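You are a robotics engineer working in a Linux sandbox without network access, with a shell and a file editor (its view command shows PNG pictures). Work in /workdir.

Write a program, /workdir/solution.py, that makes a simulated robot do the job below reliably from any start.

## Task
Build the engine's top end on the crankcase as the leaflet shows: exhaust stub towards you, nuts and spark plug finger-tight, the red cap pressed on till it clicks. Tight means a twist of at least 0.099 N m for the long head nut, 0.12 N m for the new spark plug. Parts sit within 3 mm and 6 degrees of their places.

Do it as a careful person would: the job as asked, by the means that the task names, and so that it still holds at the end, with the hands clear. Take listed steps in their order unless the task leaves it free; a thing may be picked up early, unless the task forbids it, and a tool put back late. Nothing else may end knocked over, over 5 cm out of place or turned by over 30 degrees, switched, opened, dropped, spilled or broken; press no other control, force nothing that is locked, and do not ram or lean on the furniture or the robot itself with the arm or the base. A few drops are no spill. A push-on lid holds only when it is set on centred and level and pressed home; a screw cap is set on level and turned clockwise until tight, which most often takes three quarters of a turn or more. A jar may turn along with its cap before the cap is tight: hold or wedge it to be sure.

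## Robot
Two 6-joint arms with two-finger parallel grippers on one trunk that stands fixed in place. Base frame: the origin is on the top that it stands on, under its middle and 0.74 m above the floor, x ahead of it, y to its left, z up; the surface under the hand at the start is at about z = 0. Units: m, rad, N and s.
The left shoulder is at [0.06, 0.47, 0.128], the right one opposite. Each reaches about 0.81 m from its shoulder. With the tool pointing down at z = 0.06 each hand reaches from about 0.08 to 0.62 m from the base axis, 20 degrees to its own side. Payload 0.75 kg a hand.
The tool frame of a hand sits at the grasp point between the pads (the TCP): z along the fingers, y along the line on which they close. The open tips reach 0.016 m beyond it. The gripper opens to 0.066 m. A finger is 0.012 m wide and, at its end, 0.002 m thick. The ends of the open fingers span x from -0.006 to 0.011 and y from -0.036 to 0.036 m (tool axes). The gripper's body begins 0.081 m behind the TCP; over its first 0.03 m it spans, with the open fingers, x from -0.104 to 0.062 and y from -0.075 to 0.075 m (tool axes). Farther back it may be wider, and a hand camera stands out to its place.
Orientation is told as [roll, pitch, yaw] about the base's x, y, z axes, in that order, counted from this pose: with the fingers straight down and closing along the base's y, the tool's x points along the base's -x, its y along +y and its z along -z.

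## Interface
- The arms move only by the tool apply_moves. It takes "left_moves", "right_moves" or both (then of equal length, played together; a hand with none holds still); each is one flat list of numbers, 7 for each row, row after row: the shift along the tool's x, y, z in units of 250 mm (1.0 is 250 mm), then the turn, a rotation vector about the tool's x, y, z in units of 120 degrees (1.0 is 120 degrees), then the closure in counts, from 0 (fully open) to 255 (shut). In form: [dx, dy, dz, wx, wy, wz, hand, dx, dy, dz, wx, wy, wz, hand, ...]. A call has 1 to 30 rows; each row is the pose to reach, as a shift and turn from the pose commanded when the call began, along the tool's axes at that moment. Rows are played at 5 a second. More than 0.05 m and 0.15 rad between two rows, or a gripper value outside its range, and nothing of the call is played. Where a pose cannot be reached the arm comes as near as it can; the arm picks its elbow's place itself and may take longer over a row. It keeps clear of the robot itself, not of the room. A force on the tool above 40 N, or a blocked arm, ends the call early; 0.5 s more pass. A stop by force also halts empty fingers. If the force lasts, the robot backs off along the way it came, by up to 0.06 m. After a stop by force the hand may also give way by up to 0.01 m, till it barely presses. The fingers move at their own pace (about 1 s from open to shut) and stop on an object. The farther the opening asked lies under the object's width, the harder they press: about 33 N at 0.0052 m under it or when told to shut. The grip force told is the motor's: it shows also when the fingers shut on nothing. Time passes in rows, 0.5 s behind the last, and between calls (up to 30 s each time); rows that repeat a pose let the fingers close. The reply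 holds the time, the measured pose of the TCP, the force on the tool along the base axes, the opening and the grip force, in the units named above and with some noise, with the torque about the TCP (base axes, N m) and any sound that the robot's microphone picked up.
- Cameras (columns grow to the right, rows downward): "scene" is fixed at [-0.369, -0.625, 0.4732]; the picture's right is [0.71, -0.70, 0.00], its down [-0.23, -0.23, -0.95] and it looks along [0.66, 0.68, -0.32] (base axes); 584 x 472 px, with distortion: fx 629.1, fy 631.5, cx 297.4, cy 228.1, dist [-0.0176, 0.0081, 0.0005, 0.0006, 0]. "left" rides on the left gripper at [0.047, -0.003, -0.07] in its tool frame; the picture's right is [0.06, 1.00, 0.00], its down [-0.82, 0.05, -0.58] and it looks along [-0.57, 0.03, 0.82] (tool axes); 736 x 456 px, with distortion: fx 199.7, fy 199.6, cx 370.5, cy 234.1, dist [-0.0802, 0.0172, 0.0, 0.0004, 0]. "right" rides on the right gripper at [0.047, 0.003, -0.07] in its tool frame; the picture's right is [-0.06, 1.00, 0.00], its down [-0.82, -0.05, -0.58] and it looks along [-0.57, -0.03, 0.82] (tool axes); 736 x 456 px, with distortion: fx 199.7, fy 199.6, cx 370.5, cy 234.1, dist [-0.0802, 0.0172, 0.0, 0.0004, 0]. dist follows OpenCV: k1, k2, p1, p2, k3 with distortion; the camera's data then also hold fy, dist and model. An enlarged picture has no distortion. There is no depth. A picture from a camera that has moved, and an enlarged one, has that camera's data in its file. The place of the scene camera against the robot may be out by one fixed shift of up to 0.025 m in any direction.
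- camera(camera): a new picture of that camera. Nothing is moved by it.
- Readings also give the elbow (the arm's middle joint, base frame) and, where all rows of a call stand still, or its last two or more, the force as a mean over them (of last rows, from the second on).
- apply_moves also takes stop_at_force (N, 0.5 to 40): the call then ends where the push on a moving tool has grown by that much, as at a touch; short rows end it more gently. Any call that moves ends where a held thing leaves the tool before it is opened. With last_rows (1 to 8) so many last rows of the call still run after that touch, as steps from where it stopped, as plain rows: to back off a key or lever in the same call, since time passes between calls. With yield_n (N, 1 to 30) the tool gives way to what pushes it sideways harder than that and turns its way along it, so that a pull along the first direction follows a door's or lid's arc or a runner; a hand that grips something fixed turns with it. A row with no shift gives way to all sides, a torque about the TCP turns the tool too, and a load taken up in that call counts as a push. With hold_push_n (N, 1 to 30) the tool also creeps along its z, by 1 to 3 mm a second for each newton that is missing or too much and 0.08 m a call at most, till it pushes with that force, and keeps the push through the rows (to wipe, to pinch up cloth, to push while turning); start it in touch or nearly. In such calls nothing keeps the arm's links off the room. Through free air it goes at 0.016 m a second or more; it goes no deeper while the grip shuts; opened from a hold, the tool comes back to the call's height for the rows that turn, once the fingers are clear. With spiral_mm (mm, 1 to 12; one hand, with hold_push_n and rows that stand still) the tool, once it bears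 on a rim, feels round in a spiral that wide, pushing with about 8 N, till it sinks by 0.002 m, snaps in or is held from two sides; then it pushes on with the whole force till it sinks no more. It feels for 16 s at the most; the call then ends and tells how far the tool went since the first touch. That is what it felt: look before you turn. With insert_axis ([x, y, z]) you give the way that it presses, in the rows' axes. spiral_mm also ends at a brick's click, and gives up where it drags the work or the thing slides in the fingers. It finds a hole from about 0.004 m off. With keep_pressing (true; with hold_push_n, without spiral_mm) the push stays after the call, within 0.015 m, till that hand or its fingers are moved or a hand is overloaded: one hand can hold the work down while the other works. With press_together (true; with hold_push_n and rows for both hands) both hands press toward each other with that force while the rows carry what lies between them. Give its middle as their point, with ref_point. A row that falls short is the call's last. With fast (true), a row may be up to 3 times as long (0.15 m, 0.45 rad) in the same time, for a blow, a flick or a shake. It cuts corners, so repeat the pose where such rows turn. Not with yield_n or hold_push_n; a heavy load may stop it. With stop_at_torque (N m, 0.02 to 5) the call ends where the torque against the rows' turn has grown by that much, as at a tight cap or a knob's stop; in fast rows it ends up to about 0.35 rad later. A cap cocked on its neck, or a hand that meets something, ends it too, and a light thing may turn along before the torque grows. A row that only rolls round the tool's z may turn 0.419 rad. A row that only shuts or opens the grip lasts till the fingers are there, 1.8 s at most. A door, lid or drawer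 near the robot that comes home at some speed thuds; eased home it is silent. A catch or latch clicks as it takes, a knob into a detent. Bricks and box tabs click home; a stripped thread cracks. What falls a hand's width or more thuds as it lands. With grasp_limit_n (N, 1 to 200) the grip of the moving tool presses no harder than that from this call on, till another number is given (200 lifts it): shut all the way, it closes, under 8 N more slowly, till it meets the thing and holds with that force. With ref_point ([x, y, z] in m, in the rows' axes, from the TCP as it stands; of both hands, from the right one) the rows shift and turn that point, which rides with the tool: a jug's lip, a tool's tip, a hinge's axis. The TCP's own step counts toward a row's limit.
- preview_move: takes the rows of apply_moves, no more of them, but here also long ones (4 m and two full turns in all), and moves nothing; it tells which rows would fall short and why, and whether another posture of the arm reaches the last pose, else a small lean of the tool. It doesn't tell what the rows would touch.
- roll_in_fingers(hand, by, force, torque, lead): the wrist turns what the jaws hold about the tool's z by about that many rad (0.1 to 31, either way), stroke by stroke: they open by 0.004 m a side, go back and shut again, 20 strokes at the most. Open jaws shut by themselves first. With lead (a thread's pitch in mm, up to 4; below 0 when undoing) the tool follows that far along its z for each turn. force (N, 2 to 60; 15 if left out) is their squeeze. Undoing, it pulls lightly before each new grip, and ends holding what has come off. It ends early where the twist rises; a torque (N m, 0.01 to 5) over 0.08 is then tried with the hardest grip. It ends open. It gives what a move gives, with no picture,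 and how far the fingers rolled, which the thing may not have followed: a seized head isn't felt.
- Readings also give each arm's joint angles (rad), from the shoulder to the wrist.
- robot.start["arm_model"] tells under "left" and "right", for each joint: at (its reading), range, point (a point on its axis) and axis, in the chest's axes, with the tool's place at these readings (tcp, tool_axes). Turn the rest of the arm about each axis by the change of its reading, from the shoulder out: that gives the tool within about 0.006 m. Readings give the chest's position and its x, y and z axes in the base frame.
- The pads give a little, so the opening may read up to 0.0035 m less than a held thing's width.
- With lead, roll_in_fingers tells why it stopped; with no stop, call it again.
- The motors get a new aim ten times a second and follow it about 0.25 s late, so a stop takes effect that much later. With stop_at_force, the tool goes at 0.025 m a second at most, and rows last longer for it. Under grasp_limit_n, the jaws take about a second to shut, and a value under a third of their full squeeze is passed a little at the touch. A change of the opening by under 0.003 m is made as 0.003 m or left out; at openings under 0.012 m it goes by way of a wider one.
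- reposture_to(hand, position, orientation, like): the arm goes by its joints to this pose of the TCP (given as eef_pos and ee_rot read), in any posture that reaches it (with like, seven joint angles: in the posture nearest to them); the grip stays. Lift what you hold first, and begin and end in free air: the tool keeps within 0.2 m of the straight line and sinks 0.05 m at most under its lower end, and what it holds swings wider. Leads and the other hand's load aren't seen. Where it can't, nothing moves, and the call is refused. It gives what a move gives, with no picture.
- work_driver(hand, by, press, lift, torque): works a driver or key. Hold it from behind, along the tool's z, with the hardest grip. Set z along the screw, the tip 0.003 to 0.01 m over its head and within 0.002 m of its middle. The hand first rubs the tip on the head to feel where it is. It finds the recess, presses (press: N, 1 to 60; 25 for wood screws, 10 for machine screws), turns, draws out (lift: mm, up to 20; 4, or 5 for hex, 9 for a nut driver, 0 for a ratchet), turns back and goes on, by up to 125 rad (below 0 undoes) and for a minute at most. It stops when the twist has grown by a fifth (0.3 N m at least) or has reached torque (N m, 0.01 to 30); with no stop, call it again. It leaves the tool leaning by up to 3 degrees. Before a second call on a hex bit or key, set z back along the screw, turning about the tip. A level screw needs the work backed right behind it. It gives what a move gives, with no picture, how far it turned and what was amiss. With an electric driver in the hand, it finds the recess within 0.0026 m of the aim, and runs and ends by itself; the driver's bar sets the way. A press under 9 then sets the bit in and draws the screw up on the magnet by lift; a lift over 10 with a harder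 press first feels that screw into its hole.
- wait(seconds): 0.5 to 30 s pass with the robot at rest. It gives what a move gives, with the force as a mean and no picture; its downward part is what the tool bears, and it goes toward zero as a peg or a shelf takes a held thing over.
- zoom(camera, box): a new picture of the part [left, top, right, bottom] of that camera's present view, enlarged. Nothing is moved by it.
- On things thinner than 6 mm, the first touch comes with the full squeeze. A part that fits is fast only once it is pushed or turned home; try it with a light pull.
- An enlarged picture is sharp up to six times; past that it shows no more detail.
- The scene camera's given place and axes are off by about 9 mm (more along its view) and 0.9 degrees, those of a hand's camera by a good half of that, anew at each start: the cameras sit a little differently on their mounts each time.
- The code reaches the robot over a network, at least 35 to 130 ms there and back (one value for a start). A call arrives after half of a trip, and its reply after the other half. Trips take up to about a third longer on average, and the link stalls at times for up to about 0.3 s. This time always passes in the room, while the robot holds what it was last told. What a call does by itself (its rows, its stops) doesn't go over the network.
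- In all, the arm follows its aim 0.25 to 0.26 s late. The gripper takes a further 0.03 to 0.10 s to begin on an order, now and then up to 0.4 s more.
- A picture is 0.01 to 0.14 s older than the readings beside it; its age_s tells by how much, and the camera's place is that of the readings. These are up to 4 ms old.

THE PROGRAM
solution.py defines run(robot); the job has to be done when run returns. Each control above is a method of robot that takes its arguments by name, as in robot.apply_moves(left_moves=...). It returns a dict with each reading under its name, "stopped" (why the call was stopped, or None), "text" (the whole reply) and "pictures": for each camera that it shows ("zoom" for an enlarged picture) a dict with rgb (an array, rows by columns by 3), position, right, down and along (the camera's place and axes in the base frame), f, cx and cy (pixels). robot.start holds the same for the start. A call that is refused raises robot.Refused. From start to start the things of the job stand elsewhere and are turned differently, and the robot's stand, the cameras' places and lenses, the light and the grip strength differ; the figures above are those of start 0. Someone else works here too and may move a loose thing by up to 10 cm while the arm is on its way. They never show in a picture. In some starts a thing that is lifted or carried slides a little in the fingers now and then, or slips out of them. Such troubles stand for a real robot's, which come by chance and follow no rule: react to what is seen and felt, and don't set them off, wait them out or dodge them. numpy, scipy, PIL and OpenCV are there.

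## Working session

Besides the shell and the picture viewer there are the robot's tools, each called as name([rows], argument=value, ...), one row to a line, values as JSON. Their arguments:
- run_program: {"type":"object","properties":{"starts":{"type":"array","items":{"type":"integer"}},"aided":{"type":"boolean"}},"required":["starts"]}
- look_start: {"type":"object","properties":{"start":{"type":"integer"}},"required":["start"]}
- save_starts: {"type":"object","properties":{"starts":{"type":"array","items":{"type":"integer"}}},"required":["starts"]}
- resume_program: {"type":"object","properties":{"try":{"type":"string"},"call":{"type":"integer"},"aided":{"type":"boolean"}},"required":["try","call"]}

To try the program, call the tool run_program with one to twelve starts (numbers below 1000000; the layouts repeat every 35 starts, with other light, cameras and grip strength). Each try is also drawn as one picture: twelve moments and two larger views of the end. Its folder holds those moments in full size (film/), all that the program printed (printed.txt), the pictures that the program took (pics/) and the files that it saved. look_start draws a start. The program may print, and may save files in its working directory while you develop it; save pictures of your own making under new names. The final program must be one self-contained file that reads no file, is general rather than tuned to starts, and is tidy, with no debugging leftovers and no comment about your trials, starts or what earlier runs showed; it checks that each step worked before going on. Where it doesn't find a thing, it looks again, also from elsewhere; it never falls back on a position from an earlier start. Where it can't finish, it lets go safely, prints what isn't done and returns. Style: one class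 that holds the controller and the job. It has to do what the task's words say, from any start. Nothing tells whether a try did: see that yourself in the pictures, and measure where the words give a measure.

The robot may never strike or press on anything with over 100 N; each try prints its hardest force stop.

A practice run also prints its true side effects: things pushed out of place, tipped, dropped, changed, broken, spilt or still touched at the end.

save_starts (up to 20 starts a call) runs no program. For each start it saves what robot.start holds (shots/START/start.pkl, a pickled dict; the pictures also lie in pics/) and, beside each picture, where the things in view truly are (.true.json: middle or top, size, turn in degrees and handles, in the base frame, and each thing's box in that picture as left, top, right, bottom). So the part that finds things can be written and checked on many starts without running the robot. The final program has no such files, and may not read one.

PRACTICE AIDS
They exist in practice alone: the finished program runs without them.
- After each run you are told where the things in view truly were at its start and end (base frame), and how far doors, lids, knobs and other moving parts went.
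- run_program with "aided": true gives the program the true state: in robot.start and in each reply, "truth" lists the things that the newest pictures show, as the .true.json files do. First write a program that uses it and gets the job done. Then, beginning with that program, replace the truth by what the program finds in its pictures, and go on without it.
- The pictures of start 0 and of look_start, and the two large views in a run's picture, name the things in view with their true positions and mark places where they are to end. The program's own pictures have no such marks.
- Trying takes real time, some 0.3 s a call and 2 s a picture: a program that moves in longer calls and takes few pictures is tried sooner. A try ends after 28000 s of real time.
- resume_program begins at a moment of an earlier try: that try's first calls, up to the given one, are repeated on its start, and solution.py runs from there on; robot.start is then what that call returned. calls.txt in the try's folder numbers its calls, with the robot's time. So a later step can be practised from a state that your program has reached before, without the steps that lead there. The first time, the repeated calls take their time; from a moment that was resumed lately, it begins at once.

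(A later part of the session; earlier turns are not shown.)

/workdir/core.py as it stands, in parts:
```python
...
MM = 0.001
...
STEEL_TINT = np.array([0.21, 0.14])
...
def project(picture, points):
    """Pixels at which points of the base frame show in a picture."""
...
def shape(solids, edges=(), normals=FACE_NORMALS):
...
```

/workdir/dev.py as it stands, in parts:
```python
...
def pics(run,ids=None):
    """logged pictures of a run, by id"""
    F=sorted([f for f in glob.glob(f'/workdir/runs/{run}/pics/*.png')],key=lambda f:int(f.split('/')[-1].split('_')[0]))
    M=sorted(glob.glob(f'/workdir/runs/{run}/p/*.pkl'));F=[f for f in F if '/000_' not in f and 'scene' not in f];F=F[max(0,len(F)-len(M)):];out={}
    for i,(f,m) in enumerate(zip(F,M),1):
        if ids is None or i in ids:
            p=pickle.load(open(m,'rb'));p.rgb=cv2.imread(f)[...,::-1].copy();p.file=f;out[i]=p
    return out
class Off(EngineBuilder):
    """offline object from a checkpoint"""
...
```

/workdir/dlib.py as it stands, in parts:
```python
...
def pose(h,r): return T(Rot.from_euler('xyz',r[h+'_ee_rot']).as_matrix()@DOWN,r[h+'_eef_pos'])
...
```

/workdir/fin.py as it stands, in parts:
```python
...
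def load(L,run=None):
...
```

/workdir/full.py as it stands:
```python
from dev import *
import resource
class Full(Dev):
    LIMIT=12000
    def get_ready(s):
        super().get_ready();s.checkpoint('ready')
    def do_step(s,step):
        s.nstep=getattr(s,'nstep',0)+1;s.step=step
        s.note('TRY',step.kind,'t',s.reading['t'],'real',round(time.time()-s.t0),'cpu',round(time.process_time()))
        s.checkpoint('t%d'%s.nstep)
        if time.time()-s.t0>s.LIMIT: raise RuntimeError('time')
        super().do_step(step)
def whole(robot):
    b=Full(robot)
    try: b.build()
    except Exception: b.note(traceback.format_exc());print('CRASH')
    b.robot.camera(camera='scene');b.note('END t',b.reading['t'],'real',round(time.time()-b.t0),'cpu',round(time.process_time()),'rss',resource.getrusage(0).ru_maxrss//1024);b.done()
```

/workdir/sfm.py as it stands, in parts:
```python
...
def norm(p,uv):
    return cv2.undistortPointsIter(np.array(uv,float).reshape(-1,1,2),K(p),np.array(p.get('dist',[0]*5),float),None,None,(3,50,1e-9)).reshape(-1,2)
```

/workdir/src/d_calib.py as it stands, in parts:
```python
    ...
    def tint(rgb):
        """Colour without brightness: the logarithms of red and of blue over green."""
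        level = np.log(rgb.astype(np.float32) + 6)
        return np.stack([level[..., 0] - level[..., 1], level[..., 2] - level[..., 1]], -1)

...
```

View /workdir/v/a.png

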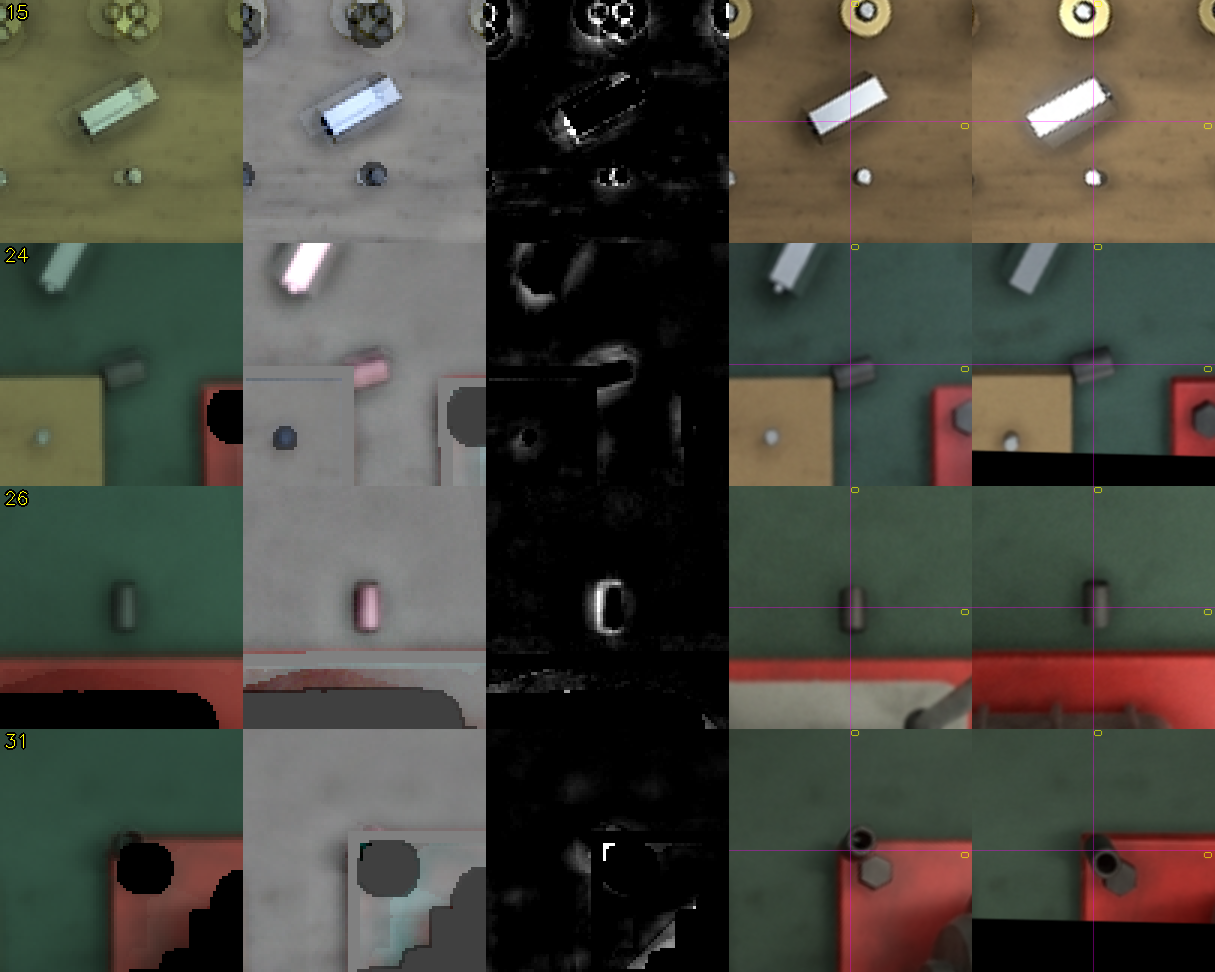

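```bash
cd /workdir; grep -n -A12 "def tint\|def bench_mask" src/d_calib.py | head -40; cat > an65.py <<'EOF'
"""collect examine cases: (run, pic id, kind, upright, place, true?)"""
from dev import *
import re
cases=[]
for d in sorted(glob.glob('runs/031_start*')):
    run=d[5:];L=open(d+'/log.txt').read().split('\n')
    for i,l in enumerate(L):
        m=re.search(r'\[(\d+) p(\d+)\] examine (dowel|nut|washer|plug|cap) \[([-\d., ]+)\] (\w+) \[(.*)\]',l)
        if m:
            nxt=next((x for x in L[i+1:] if re.search('closed|examine|TROUBLE',x)),'');nx2=next((x for x in L[i+1:] if re.search('TROUBLE|examine|STEP',x)),'')
            cases.append((run,int(m.group(2)),m.group(3),m.group(5)=='True',np.array(m.group(6).split(),float),'closed' in nxt and 'missed' not in nx2,max(eval(m.group(4)+','))))
pickle.dump(cases,open('v/cases.pkl','wb'));print(len(cases),sum(c[5] for c in cases))
EOF
python an65.py; cat > an66.py <<'EOF'
from dev import *
import collections
cases=pickle.load(open('v/cases.pkl','rb'));R=collections.defaultdict(list);B={}
for run,i,kind,up,c,ok,s in cases:
    if kind not in('dowel','nut'): continue
    if run not in B: B[run]=Off(run,'ready')
    b=B[run];p=pics(run,[i])[i];uv=project(p,c);k=p.fx/np.linalg.norm(c-p.pose[:3,3])*MM
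    y,x=np.mgrid[:p.rgb.shape[0],:p.rgb.shape[1]];r=np.hypot(x-uv[0],y-uv[1])/k
    lv=np.log(p.rgb.astype(float)+6);ins=r<4.5+(kind=='nut');ring=(r>9+6*(kind=='nut'))&(r<13+6*(kind=='nut'))
    if ins.sum()<10: continue
    t=b.tint(p.rgb[ins][None])[0]-b.arms[p.hand].bench_tint;dist=np.linalg.norm(t-STEEL_TINT,axis=1)
    R[kind,ok].append((run[9:],i,up,s,round(np.median(lv[ins].mean(-1))-np.median(lv[ring].mean(-1)),2),round(np.percentile(dist,30),2),round(np.median(dist),2)))
for k in sorted(R):
    v=R[k]
    if k[1]: print(k,len(v),'dark',np.percentile([x[4] for x in v],[0,10,50,90,100]),'d30',np.percentile([x[5] for x in v],[50,90,100]),'d50',np.percentile([x[6] for x in v],[50,90,100]),sorted(v,key=lambda x:-x[5])[:4])
    else: print(k,[x for x in v if x[3]>.24])
EOF
python an66.py
```

```text
35:    def tint(rgb):
36-        """Colour without brightness: the logarithms of red and of blue over green."""
37-        level = np.log(rgb.astype(np.float32) + 6)
38-        return np.stack([level[..., 0] - level[..., 1], level[..., 2] - level[..., 1]], -1)
39-
40:    def bench_mask(self, picture):
41-        tint = self.tint(cv2.GaussianBlur(picture.rgb, (0, 0), 1.0))
42-        return np.linalg.norm(tint - self.arms[picture.hand].bench_tint, axis=-1) < 0.14
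43-
44-    def learn_bench_tint(self, hand, pictures):
45-        """The bench's green is the commonest colour in the upper part of a hand's pictures."""
46-        tints = np.concatenate([self.tint(cv2.GaussianBlur(p.rgb[:170, 150:-150], (0, 0), 1.5))[::3, ::3].reshape(-1, 2)
47-                                for p in pictures if p.hand == hand])
48-        counts, reds, blues = np.histogram2d(*tints.T, bins=100, range=[[-1, 1], [-1, 1]])
49-        red, blue = np.unravel_index(cv2.GaussianBlur(counts, (0, 0), 2).argmax(), counts.shape)
50-        self.arms[hand].bench_tint = np.float32([reds[red] + 0.01, blues[blue] + 0.01])
51-
52-    def bench_pattern(self, picture, grid):
295 166
('dowel', False) [('13', 103, True, 0.74, -1.63, 0.05, 0.1), ('31', 88, True, 0.71, -1.09, 0.04, 0.05), ('31', 124, False, 0.3, -0.21, 0.4, 0.41), ('31', 128, False, 0.27, -0.24, 0.42, 0.42), ('31', 203, False, 0.37, 0.2, 0.14, 0.49), ('31', 207, False, 0.31, 0.22, 0.4, 0.48), ('31', 211, False, 0.38, 0.29, 0.11, 0.43), ('31', 215, False, 0.37, 0.23, 0.12, 0.46), ('31', 219, False, 0.4, 0.22, 0.18, 0.49), ('31', 228, False, 0.28, -0.11, 0.13, 0.41), ('32', 60, True, 0.63, -1.99, 0.04, 0.05)]
('dowel', True) 37 dark [-2.    -1.806 -1.39  -1.076  0.22 ] d30 [0.05  0.074 0.1  ] d50 [0.08  0.118 0.47 ] [('15', 49, True, 0.77, -1.89, 0.1, 0.28), ('28', 49, True, 0.62, -1.6, 0.09, 0.18), ('31', 223, False, 0.34, 0.22, 0.09, 0.47), ('15', 96, True, 0.71, -1.39, 0.08, 0.11)]
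('nut', False) [('13', 245, False, 0.65, 0.8, 0.02, 0.02), ('13', 298, False, 0.6, 0.8, 0.02, 0.02), ('13', 319, False, 0.25, -0.03, 0.01, 0.02), ('13', 344, False, 0.31, -0.24, 0.02, 0.02), ('13', 389, False, 0.27, -0.03, 0.02, 0.02), ('13', 413, False, 0.26, -0.03, 0.01, 0.02), ('13', 438, False, 0.25, -0.03, 0.01, 0.02), ('13', 530, False, 0.25, -0.04, 0.01, 0.02), ('13', 550, False, 0.27, 0.85, 0.01, 0.01), ('13', 574, False, 0.25, -0.04, 0.02, 0.02), ('13', 598, False, 0.65, 0.58, 0.01, 0.01), ('13', 601, False, 0.33, 0.07, 0.04, 0.05), ('13', 621, False, 0.29, 0.85, 0.01, 0.01), ('13', 648, False, 0.25, -0.03, 0.01, 0.02), ('13', 669, False, 0.26, -0.03, 0.02, 0.02), ('28', 195, False, 0.69, 0.67, 0.03, 0.04), ('28', 201, True, 0.92, 0.47, 0.02, 0.03), ('28', 246, False, 0.67, 0.72, 0.03, 0.04), ('28', 265, False, 0.7, 0.68, 0.03, 0.04), ('28', 286, False, 0.4, 0.42, 0.01, 0.01), ('28', 370, False, 0.27, 0.94, 0.01, 0.01), ('28', 371, False, 0.25, 0.46, 0.01, 0.01), ('77', 231, False, 0.61, 0.78, 0.02, 0.02)]
('nut', True) 73 dark [-0.1    0.418  0.64   0.868  1.09 ] d30 [0.03 0.04 0.09] d50 [0.03 0.04 0.09] [('43', 249, False, 0.53, 0.72, 0.09, 0.09), ('30', 247, False, 0.54, 1.07, 0.05, 0.05), ('15', 172, False, 0.6, 0.8, 0.04, 0.04), ('28', 177, True, 0.89, 0.36, 0.04, 0.04)]
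```

```bash
cd /workdir; cat build.sh; cat solution.py; wc src/*.py; cat src/a_head.py src/b_shapes.py
```

```text
#!/bin/bash
cd /workdir; cat src/*.py > core.py
import sys, os
sys.path.insert(0, '/workdir')
from full import whole
import drop
def run(robot):
    (drop.experiment if int(os.getcwd().split('start')[-1]) in drop.PLANS else whole)(robot)
   157    788   5430 src/a_head.py
   243   1933  13475 src/b_shapes.py
   162    799   7827 src/c_arm.py
   150   1067   9509 src/d_calib.py
    81    686   5452 src/e_sight.py
   457   3268  28710 src/f_chart.py
   219   1436  11780 src/g_move.py
   315   2276  18877 src/h_hand.py
   359   2137  19159 src/i_job.py
  2143  14390 120219 total
"""Builds the top end of a two-stroke engine on its crankcase with two arms."""
from types import SimpleNamespace as Record

import cv2
import numpy as np
import scipy.sparse.linalg
from scipy import sparse
from scipy.spatial.transform import Rotation

MM = 0.001
UP = np.array([0.0, 0.0, 1.0])
POINT_DOWN = np.diag([-1.0, 1.0, -1.0])
SIDE = {"left": 1.0, "right": -1.0}
BENCH_AREA = (-0.06, 0.68, -0.50, 0.60)
STEEL_TINT = np.array([0.21, 0.14])
OTHER = {"left": "right", "right": "left"}

# The arm: link lengths, joint ranges and the slack that friction leaves in each joint.
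UPPER_ARM = np.array([0.06, 0.0, 0.3])
FOREARM = 0.3
HAND = 0.2
JOINT_LOW = np.array([-3.0, -1.75, 0.42, -2.95, 0.2, -2.97])
JOINT_HIGH = np.array([3.0, 1.18, 3.0, 2.95, 2.16, 2.97])
JOINT_BAND = np.array([[-4, -2, -15, -4.5, -7, -5], [3.5, 10, 7, 3.5, 6, 6]]) * MM
JOINT_BAND_BY_OUTREACH = np.array([[0, -0.092, 0, 0, 0, 0], [0, -0.035, 0, 0, 0, 0]])
JOINT_STIFFNESS = np.array([130, 263, 350, 68, 250, 20])
EASY_ELBOW = 0.85
STROKE = 2.8
WRIST_FRICTION = 0.08
FULL_OPENING = 0.066
TRAVEL_GAP = 0.012
TRAVEL_FLOOR = 0.07
# How far an arm may differ from its drawing: joint offsets, camera mount, sag, shift and tilt of its base.
ERROR_SPREAD = np.array([0.03] * 6 + [0.006] * 3 + [0.009] * 3 + [0.004] * 3 + [0.002] * 3 + [0.006] * 2)


class Trouble(Exception):
    """A step did not work out."""


def unit(v):
    v = np.asarray(v, float)
    return v / np.maximum(np.linalg.norm(v, axis=-1, keepdims=True), 1e-12)


def turn(vector):
    return cv2.Rodrigues(np.asarray(vector, float))[0]


def turn_of(matrix):
    return Rotation.from_matrix(matrix).as_rotvec()


def about_y(angle):
    c, s = np.cos(angle), np.sin(angle)
    return np.array([[c, 0, s], [0, 1.0, 0], [-s, 0, c]])


def about_z(angle):
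    c, s = np.cos(angle), np.sin(angle)
    return np.array([[c, -s, 0], [s, c, 0], [0, 0, 1.0]])


def frame(position=(0, 0, 0), axes=None):
    pose = np.eye(4)
    pose[:3, 3] = position
    if axes is not None:
        pose[:3, :3] = axes
    return pose


def inverse(pose):
    return frame(-pose[:3, :3].T @ pose[:3, 3], pose[:3, :3].T)


def carry(pose, points):
    """Points given in the frame `pose`, told in the frame that `pose` is given in."""
    return np.asarray(points) @ pose[:3, :3].T + pose[:3, 3]


def nudged(pose, step):
    """The pose shifted by step[:3] and turned about its own origin by step[3:], in outer axes."""
    return frame(pose[:3, 3] + step[:3], turn(step[3:]) @ pose[:3, :3])


def shifted(pose, shift):
    return frame(pose[:3, 3] + shift, pose[:3, :3])


def levelled(pose):
    return frame(pose[:3, 3], about_z(np.arctan2(pose[1, 0], pose[0, 0])))


def step_between(start, end):
    return np.r_[end[:3, 3] - start[:3, 3], turn_of(end[:3, :3] @ start[:3, :3].T)]


def freedom(shifts, turns, axes=np.eye(3)):
    """How far a pose may be off, as columns of steps: millimetres along the axes, degrees about them."""
    return np.kron(np.eye(2), axes) * np.r_[np.array(shifts) * MM, np.radians(turns)]


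def shoulder_of(hand):
    return np.array([0.06, 0.47 * SIDE[hand], 0.128])


def linkage(hand, q):
    """The tool's pose, the elbow and the wrist at the joint angles q."""
    upper = about_z(q[0]) @ about_y(q[1])
    elbow = shoulder_of(hand) + upper @ UPPER_ARM
    fore = upper @ about_y(q[2])
    wrist = elbow + fore[:, 2] * FOREARM
    axes = fore @ about_z(q[3]) @ about_y(q[4]) @ about_z(q[5])
    return frame(wrist + axes[:, 2] * HAND, axes), elbow, wrist


def tool_at(hand, q):
    return linkage(hand, q)[0]


def joints_at(hand, pose):
    """Joint angles for a tool pose, elbow up; beyond reach, the arm is stretched towards it."""
    w = pose[:3, 3] - pose[:3, 2] * HAND - shoulder_of(hand)
    upper, crook = np.linalg.norm(UPPER_ARM), np.arctan2(UPPER_ARM[0], UPPER_ARM[2])
    bend = np.arccos(np.clip((w @ w - upper ** 2 - FOREARM ** 2) / (2 * upper * FOREARM), -1, 1))
    heading = np.arctan2(w[1], w[0])
    lean = (np.arctan2(np.hypot(w[0], w[1]), w[2]) - crook
            - np.arctan2(FOREARM * np.sin(bend), upper + FOREARM * np.cos(bend)))
    rest = (about_z(heading) @ about_y(lean + bend + crook)).T @ pose[:3, :3]
    return np.array([heading, lean, bend + crook, np.arctan2(rest[1, 2], rest[0, 2]),
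                     np.arccos(np.clip(rest[2, 2], -1, 1)), np.arctan2(rest[2, 1], -rest[2, 0])])


def project(picture, points):
    """Pixels at which points of the base frame show in a picture."""
    local = (points - picture.pose[:3, 3]) @ picture.pose[:3, :3]
    depth = np.maximum(local[..., 2], 1e-3)
    u, v = local[..., 0] / depth, local[..., 1] / depth
    if picture.dist is not None:
        k1, k2, p1, p2, _ = picture.dist
        r2 = np.minimum(u * u + v * v, 1e3)
        radial = 1 + k1 * r2 + k2 * r2 * r2
        u, v = (u * radial + 2 * p1 * u * v + p2 * (r2 + 2 * u * u),
                v * radial + p1 * (r2 + 2 * v * v) + 2 * p2 * u * v)
    return np.stack([u * picture.fx + picture.cx, v * picture.fy + picture.cy], -1)


def sample(image, pixels, border=cv2.BORDER_CONSTANT):
    pixels = np.clip(pixels, -1e4, 1e4).astype(np.float32)
    return cv2.remap(image, pixels[..., 0], pixels[..., 1], cv2.INTER_LINEAR, borderMode=border)


def peak_offset(before, peak, after):
    """Where between three samples a parabola through them peaks."""
    return 0.5 * (before - after) / np.minimum(before - 2 * peak + after, -1e-9)


# ---- the things of the job as convex solids and visible edges, drawn in millimetres ----

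BEARINGS = np.radians(np.arange(0, 360, 15))
FACE_NORMALS = np.r_[np.c_[np.cos(BEARINGS), np.sin(BEARINGS), 0 * BEARINGS], [UP, -UP]]


def polygon(corners, spacing=2.5):
    corners = np.asarray(corners, float)
    return np.concatenate([np.linspace(a, b, max(1, round(np.linalg.norm(b - a) / spacing)), endpoint=False)
                           for a, b in zip(corners, np.roll(corners, -1, 0))])


def circle(radius, x=0, y=0):
    angles = np.linspace(0, 2 * np.pi, max(24, int(2.5 * radius)), endpoint=False)
    return np.c_[x + radius * np.cos(angles), y + radius * np.sin(angles)]


def hexagon(across_flats, turned=0, spacing=1.5):
    return polygon(circle(across_flats / np.sqrt(3))[turned // 15::4], spacing)


def oblong(half_x, half_y, corner=0.0, x=0, y=0):
    arcs = [np.array([np.cos(a), np.sin(a)]) * corner + [sx * (half_x - corner), sy * (half_y - corner)]
            for k, (sx, sy) in enumerate([(1, 1), (-1, 1), (-1, -1), (1, -1)])
            for a in (k + np.linspace(0, 1, 7 if corner else 1)) * np.pi / 2]
    return polygon(arcs) + [x, y]


def prism(outline, bottom, top):
    return np.concatenate([np.c_[outline, np.full(len(outline), z)] for z in (bottom, top)])


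def rim(outline, z):
    """Edge points round an outline; each row is a place, a direction and a radius of rounding."""
    ahead = np.roll(outline, -1, 0)
    flat = np.zeros((len(outline), 1))
    return np.c_[(outline + ahead) / 2, flat + z, unit(ahead - outline), flat, flat]


def line(start, end, radius=0.0, spacing=2.0):
    start, end = np.array(start, float), np.array(end, float)
    count = max(2, round(np.linalg.norm(end - start) / spacing))
    places = start + (np.arange(count)[:, None] + 0.5) / count * (end - start)
    return np.c_[places, np.tile([*unit(end - start), radius], (count, 1))]


def flanks(radius, bottom, top, x=0, y=0, spacing=1.0):
    """The two silhouette lines of an upright cylinder."""
    return np.concatenate([line([x, y, bottom], [x, y, top], r, spacing) for r in (radius, -radius)])


def hexagon_edges(across_flats, bottom, top, turned=0):
    return np.concatenate([rim(hexagon(across_flats, turned), z) for z in (bottom, top)]
                          + [line([*corner, bottom], [*corner, top], spacing=1.5) for corner in hexagon(across_flats, turned, 100)])


def shape(solids, edges=(), normals=FACE_NORMALS):
    solids = [solid * MM for solid in solids]
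    points = np.concatenate(solids)
    middle = (points.min(0) + points.max(0)) / 2
    return Record(solids=solids, normals=normals, offsets=np.array([(solid @ normals.T).max(0) for solid in solids]),
                  edges=np.concatenate([np.zeros((0, 7)), *edges]) * [MM, MM, MM, 1, 1, 1, MM],
                  points=points, middle=middle, radius=np.linalg.norm(points - middle, axis=1).max(), height=points[:, 2].max())


STUDS = [(-28, 28), (28, -28), (28, 28), (-28, -28)]
DOWEL_STUDS = STUDS[:2]
PEGS = [(-28.5, y) for y in (-66, -22, 22, 66)]
DECK, PISTON_TOP, STUD_TOP = 68.0, 117.0, 173.5


def bands(inner, bottom, top):
    """The solids of the cylinder's square section round a bore."""
    half, middle = (38 - inner) / 2, (38 + inner) / 2
    outlines = [oblong(38, half, half, 0, side * middle) for side in (-1, 1)]
    outlines += [oblong(half, 38, half, side * middle, 0) for side in (-1, 1)] + [circle(11, 0.88 * x, 0.88 * y) for x, y in STUDS]
    return [prism(outline, bottom, top) for outline in outlines]


def gasket_shape():
    return shape(bands(21, 0, 2), [rim(oblong(38, 38, 10), 2), rim(circle(21), 2)] + [rim(circle(5.2, *at), 2) for at in STUDS])


SHAPES = {
    "crankcase": shape(
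        [prism(oblong(55, 77), 0, 8), prism(oblong(41, 41, 8), 8, DECK), prism(oblong(28, 48), 8, 58),
         prism(oblong(14, 58), 8, 46), prism(oblong(7, 73), 8, 40), prism(circle(20), 74, PISTON_TOP - 2.5)]
        + [prism(circle(3, *at), DECK, STUD_TOP - 1.2) for at in STUDS]
        + [prism(circle(5.5, x, y), 8, 12) for x in (-45, 45) for y in (-67, 67)],
        [rim(oblong(55, 77), 8)[::2], rim(oblong(41, 41, 8), DECK), rim(circle(20), PISTON_TOP - 2.5),
         rim(circle(17.5), PISTON_TOP)]
        + [rim(circle(5.1, *at), DECK) for at in DOWEL_STUDS]
        + [flanks(3, DECK + 10, STUD_TOP - 15, *at, spacing=4) for at in STUDS]
        + [flanks(2.85, STUD_TOP - 14, STUD_TOP - 2, *at) for at in STUDS]
        + [rim(circle(r, *at), z) for at in STUDS for r, z in ((1.8, STUD_TOP), (2.9, STUD_TOP - 1.2))]),
    "studs": shape(
        [prism(circle(3, *at), STUD_TOP - 36, STUD_TOP - 1.2) for at in STUDS],
        [flanks(3, STUD_TOP - 36, STUD_TOP - 15, *at, spacing=2) for at in STUDS]
        + [flanks(2.85, STUD_TOP - 14, STUD_TOP - 2, *at) for at in STUDS]
        + [rim(circle(r, *at), z) for at in STUDS for r, z in ((1.8, STUD_TOP), (2.9, STUD_TOP - 1.2))]),
    "board": shape(
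        [prism(oblong(102, 86), 0, 9), prism(circle(13, 76.5, 44), 9, 26)]
        + [prism(circle(6, *at), 9, 19) for at in PEGS] + [prism(circle(2.6, *at), 19, 24) for at in PEGS]
        + [prism(circle(2.6, x, y), 9, 19) for x in (-81, 21) for _, y in PEGS],
        [rim(oblong(102, 86), 9)[::3], rim(circle(13, 76.5, 44), 26), rim(circle(7.5, 76.5, 44), 25)]
        + [rim(circle(2.6, x, y), 19)[::3] for x in (-81, 21) for _, y in PEGS]),
    "leaflet": shape([np.array([(x, y, z) for z in range(0, 261, 52) for x in (z * 150 / 260 - 97, 97) for y in range(-213, 214, 71)])],
                     [rim(oblong(95, 210), 0)[::3]], normals=np.r_[FACE_NORMALS, [unit([-260, 0, 150])]]),
    "mast": shape([prism(circle(55), 0, 55), prism(circle(40), 55, 110), prism(circle(27), 110, 900)]),
    "arm base": shape([prism(circle(112), 0, 25), prism(circle(90), 25, 170)]),
    "holder": shape([prism(oblong(41, 18), 0, 6)] + [prism(oblong(41, 3, 0, 0, y), 6, 15) for y in (-15, 15)],
                    [rim(oblong(41, 3, 0, 0, y), 15) for y in (-15, 15)]),
    "base gasket": gasket_shape(),
    "head gasket": gasket_shape(),
    "barrel": shape(
        [prism(oblong(38, 38, 10), 0, 66.5), prism(oblong(41, 41, 10), 10, 60), *bands(24, 66.5, 70)]
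        + [prism(oblong(16, y, 0, -55, 0), 38 - z, 38 + z) for y, z in ((12.5, 4), (9, 9), (4, 12.5))],
        [rim(oblong(38, 38, 10), 70), rim(circle(24), 70), rim(circle(20.5), 67)]
        + [rim(circle(5.1 if at in DOWEL_STUDS else 3.6, *at), 70) for at in STUDS]
        + [line([-44, 0, 38], [-70, 0, 38], r, 1.0) for r in (13.5, -13.5)]),
    "head": shape(
        [prism(oblong(42, 42, 10), 0, 12), prism(oblong(42, 15), 12, 30), prism(oblong(16, 41), 12, 17)]
        + [prism(circle(8.5, *at), 12, 18.5) for at in STUDS],
        [rim(oblong(42, 42, 10), 12), rim(circle(15.5), 30), rim(circle(8.3), 30)]
        + [rim(circle(r, *at), 18.5) for at in STUDS for r in (3.6, 8.5)]
        + [line([17 * s, y + d, 30], [42 * s, y + d, 30], spacing=4) for s in (-1, 1)
           for y in range(-14, 15, 7) for d in (-1.1, 1.1)]),
    "dowel": shape([prism(circle(5), 0.8, 13.2)],
                   [rim(circle(5), 0.8), rim(circle(5), 13.2), rim(circle(3.4), 14), rim(circle(3.4), 0), flanks(5, 1, 13)]),
    "washer": shape([prism(circle(8), 0, 3)], [rim(circle(8), 0), rim(circle(8), 3), rim(circle(3.5), 3)]),
    "nut": shape([prism(hexagon(13), 0, 24)], [hexagon_edges(13, 0, 24), rim(circle(3.2), 0), rim(circle(3.2), 24)]),
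    "plug": shape(
        [prism(circle(6.8), 0, 13.5), prism(circle(9.3), 13.5, 22), prism(hexagon(20.4, 30), 22, 30), prism(circle(5.5), 30, 61),
         prism(circle(3), 61, 68.2)],
        [flanks(6.8, 2, 13), flanks(9.3, 14, 21), rim(circle(9.3), 13.5), hexagon_edges(20.4, 22, 30, 30), flanks(5.5, 31, 61),
         rim(circle(5.5), 61), flanks(3, 61, 68), rim(circle(3), 68.2), rim(circle(2.2), 69)]),
    "cap": shape([prism(circle(10), 0, 38), np.r_[prism(circle(9.5), 38, 38), prism(circle(6.5), 50, 50)]],
                 [flanks(9.8, 0, 38, spacing=1.5), rim(circle(10), 0), rim(circle(6.5), 50), flanks(8.7, 40, 43), flanks(7.2, 46, 49)]),
}


# The large things: the height and the heights' range of the edges to seek from above, and the turns that look alike there.
LARGE = {"crankcase": (8, 0, 2), "leaflet": (0, 0, 2), "board": (9, 0, 2), "barrel": (70, 3, 4), "head": (21, 10, 2),
         "base gasket": (2, 0, 4), "head gasket": (2, 0, 4)}
# The loose things in the order in which they are sought, and how many there are.
STOCK = {"board": 1, "barrel": 1, "head": 1, "head gasket": 1, "base gasket": 1, "cap": 1, "plug": 1, "washer": 4, "nut": 4,
         "dowel": 4}


# Where the fingers take the round things: the height on the thing, how far beyond the TCP, and the width there.
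RODS = {"dowel": (10, 12, 10), "washer": (1.5, 13.5, 16), "nut": (17.5, 10, 13), "plug": (42, 10, 11), "cap": (25, 9, 20)}
HEXAGONS = {"nut": RODS["nut"], "plug": (26.5, 11, 21)}
SLANTS = (0, -15, 15, -35, 35, -45, 45, -55, 55)
SLANTS_LYING = [sign * tilt for tilt in (35, 55, 75, 90, 105, 125, 145) for sign in (1, -1)]
# How each part goes on: its turns that are alike, the fingers' slants on it, the heights at which it meets the engine,
# and how far below each it surely is on.
FITTINGS = {kind: Record(alike=alike, tilts=tilts, entries=np.array(entries) * MM, enough=enough * MM) for kind, alike, tilts, entries, enough in [
    ("dowel", 24, SLANTS[:3], [STUD_TOP], 4.5), ("base gasket", 4, SLANTS, [STUD_TOP], 4.5),
    ("barrel", 1, (0, -10, 10, -18, 18), [STUD_TOP], 4.5), ("head gasket", 4, SLANTS, [STUD_TOP, 146.5], 4),
    ("head", 2, SLANTS[:5], [STUD_TOP], 4.5), ("washer", 24, SLANTS[:5], [STUD_TOP], 4.5), ("nut", 12, (0, -12, 12), [STUD_TOP], 3),
    ("plug", 12, SLANTS[:1], [171], 3), ("cap", 24, SLANTS, [227.5], 12)]}
# The opening and the forces with which the fingertips press a part home.
PRESSINGS = {"dowel": (6, (18, 25, 32)), "barrel": (56, (15, 28)), "head": (21, (15, 28)), "cap": (0, (22, 30, 38))}
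TORQUES = {"nut": 0.099, "plug": 0.12}
# The leaflet's steps: the part, its seat in the crankcase's frame, and how far above that the fingers leave it.
STEPS = ([("dowel", (*at, DECK - 7), 39) for at in DOWEL_STUDS] + [("base gasket", (0, 0, DECK), 55), ("barrel", (0, 0, 69.5), 0)]
         + [("dowel", (*at, 132.5), 14) for at in DOWEL_STUDS] + [("head gasket", (0, 0, 139.3), 1.5), ("head", (0, 0, 141.3), 0)]
         + [("washer", (*at, 159.3), 5) for at in STUDS] + [("nut", (*at, 162.3), 6) for at in STUDS]
         + [("plug", (0, 0, 158.7), 0), ("cap", (0, 0, 197.7), 0)])


def finger_section(back):
    """The least and the greatest x, and the y beyond the pad, of a finger so many millimetres behind its tip."""
    wedge = min(back, 60)
    return -0.5 - 0.49 * wedge, 7.5 + 0.38 * wedge, 0.1 * wedge, 2 + 0.46 * wedge


def finger_shape():
    corners = np.array([(x, y, 16 - back) for back in (0, 60, 90)
                        for x in finger_section(back)[:2] for y in finger_section(back)[2:]])
    normals = unit([(-1, 0, 0.49), (1, 0, 0.38), (0, -1, -0.1), (0, 1, 0.46), (0, 0, 1), (0, 0, -1), (1, 0, 0), (0, 1, 0)])
    return shape([corners], normals=normals)


def hand_balls():
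    """Balls (x, y, z, radius) that cover one finger, and the rest of the hand."""
    finger = []
    for back in (0, 4, 9, 15, 22, 30, 39, 49, 60, 72, 84):
        x0, x1, y0, y1 = finger_section(back)
        finger += [(x, y, 16 - back, 0.04 * back)
                   for x, y in polygon([(x0, y0), (x1, y0), (x1, y1), (x0, y1)], 4 + back / 8)]
    body = [(x, y, -86, 17) for x in (-10, 10) for y in range(-70, 71, 14)]
    body += [(x, y, z, 26) for x in (-100, -75) for y in (-12, 12) for z in (-116, -122)]
    body += [(48, 0, -82, 16), (32, 0, -88, 14), (-45, 0, -120, 22)] + [(0, 0, z, 48) for z in range(-130, -221, -30)]
    return np.array(finger) * MM, np.array(body) * MM


FINGER = finger_shape()
FINGER_BALLS, BODY_BALLS = hand_balls()


def thing(kind, pose, form=None, fixed=False):
    return Record(kind=kind, pose=pose, shape=form or SHAPES[kind], fixed=fixed, support=0.0, merit=0.0)


def is_upright(item):
    return item.pose[2, 2] > 0.7


def is_askew(item):
    """Whether a large thing is tilted or lies on top of something."""
    return item.kind in LARGE and (item.pose[2, 2] < 0.9999 or item.pose[2, 3] > 0.02)


def turned_about(pose, count):
    return [pose @ frame(axes=about_z(2 * np.pi * k / count)) for k in range(count)]


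def middle_of(item):
    return carry(item.pose, item.shape.middle)


def distance_to(item, points):
    """About how far the points lie outside a thing; never more than in truth."""
    heights = carry(inverse(item.pose), points) @ item.shape.normals.T
    return np.min([(heights - offsets).max(-1) for offsets in item.shape.offsets], 0)


def hidden_by(item, eye, points, growth=-0.3 * MM):
    """Which points the thing hides from the eye."""
    local = inverse(item.pose)
    room = item.shape.offsets + growth - carry(local, eye) @ item.shape.normals.T
    rates = ((points - eye) @ local[:3, :3].T @ item.shape.normals.T)[:, None]
    times = room / np.where(np.abs(rates) < 1e-9, 1e-9, rates)
    entry, leave = np.where(rates <= -1e-9, times, 0).max(-1), np.where(rates > -1e-9, times, 1).min(-1)
    return (entry < leave).any(-1)


def fingers_of(tool, opening):
    mirror = np.diag([1.0, -1.0, 1.0, 1.0])
    return [thing("finger", tool @ side @ frame([0, opening / 2, 0]), FINGER) for side in (np.eye(4), mirror)]
```

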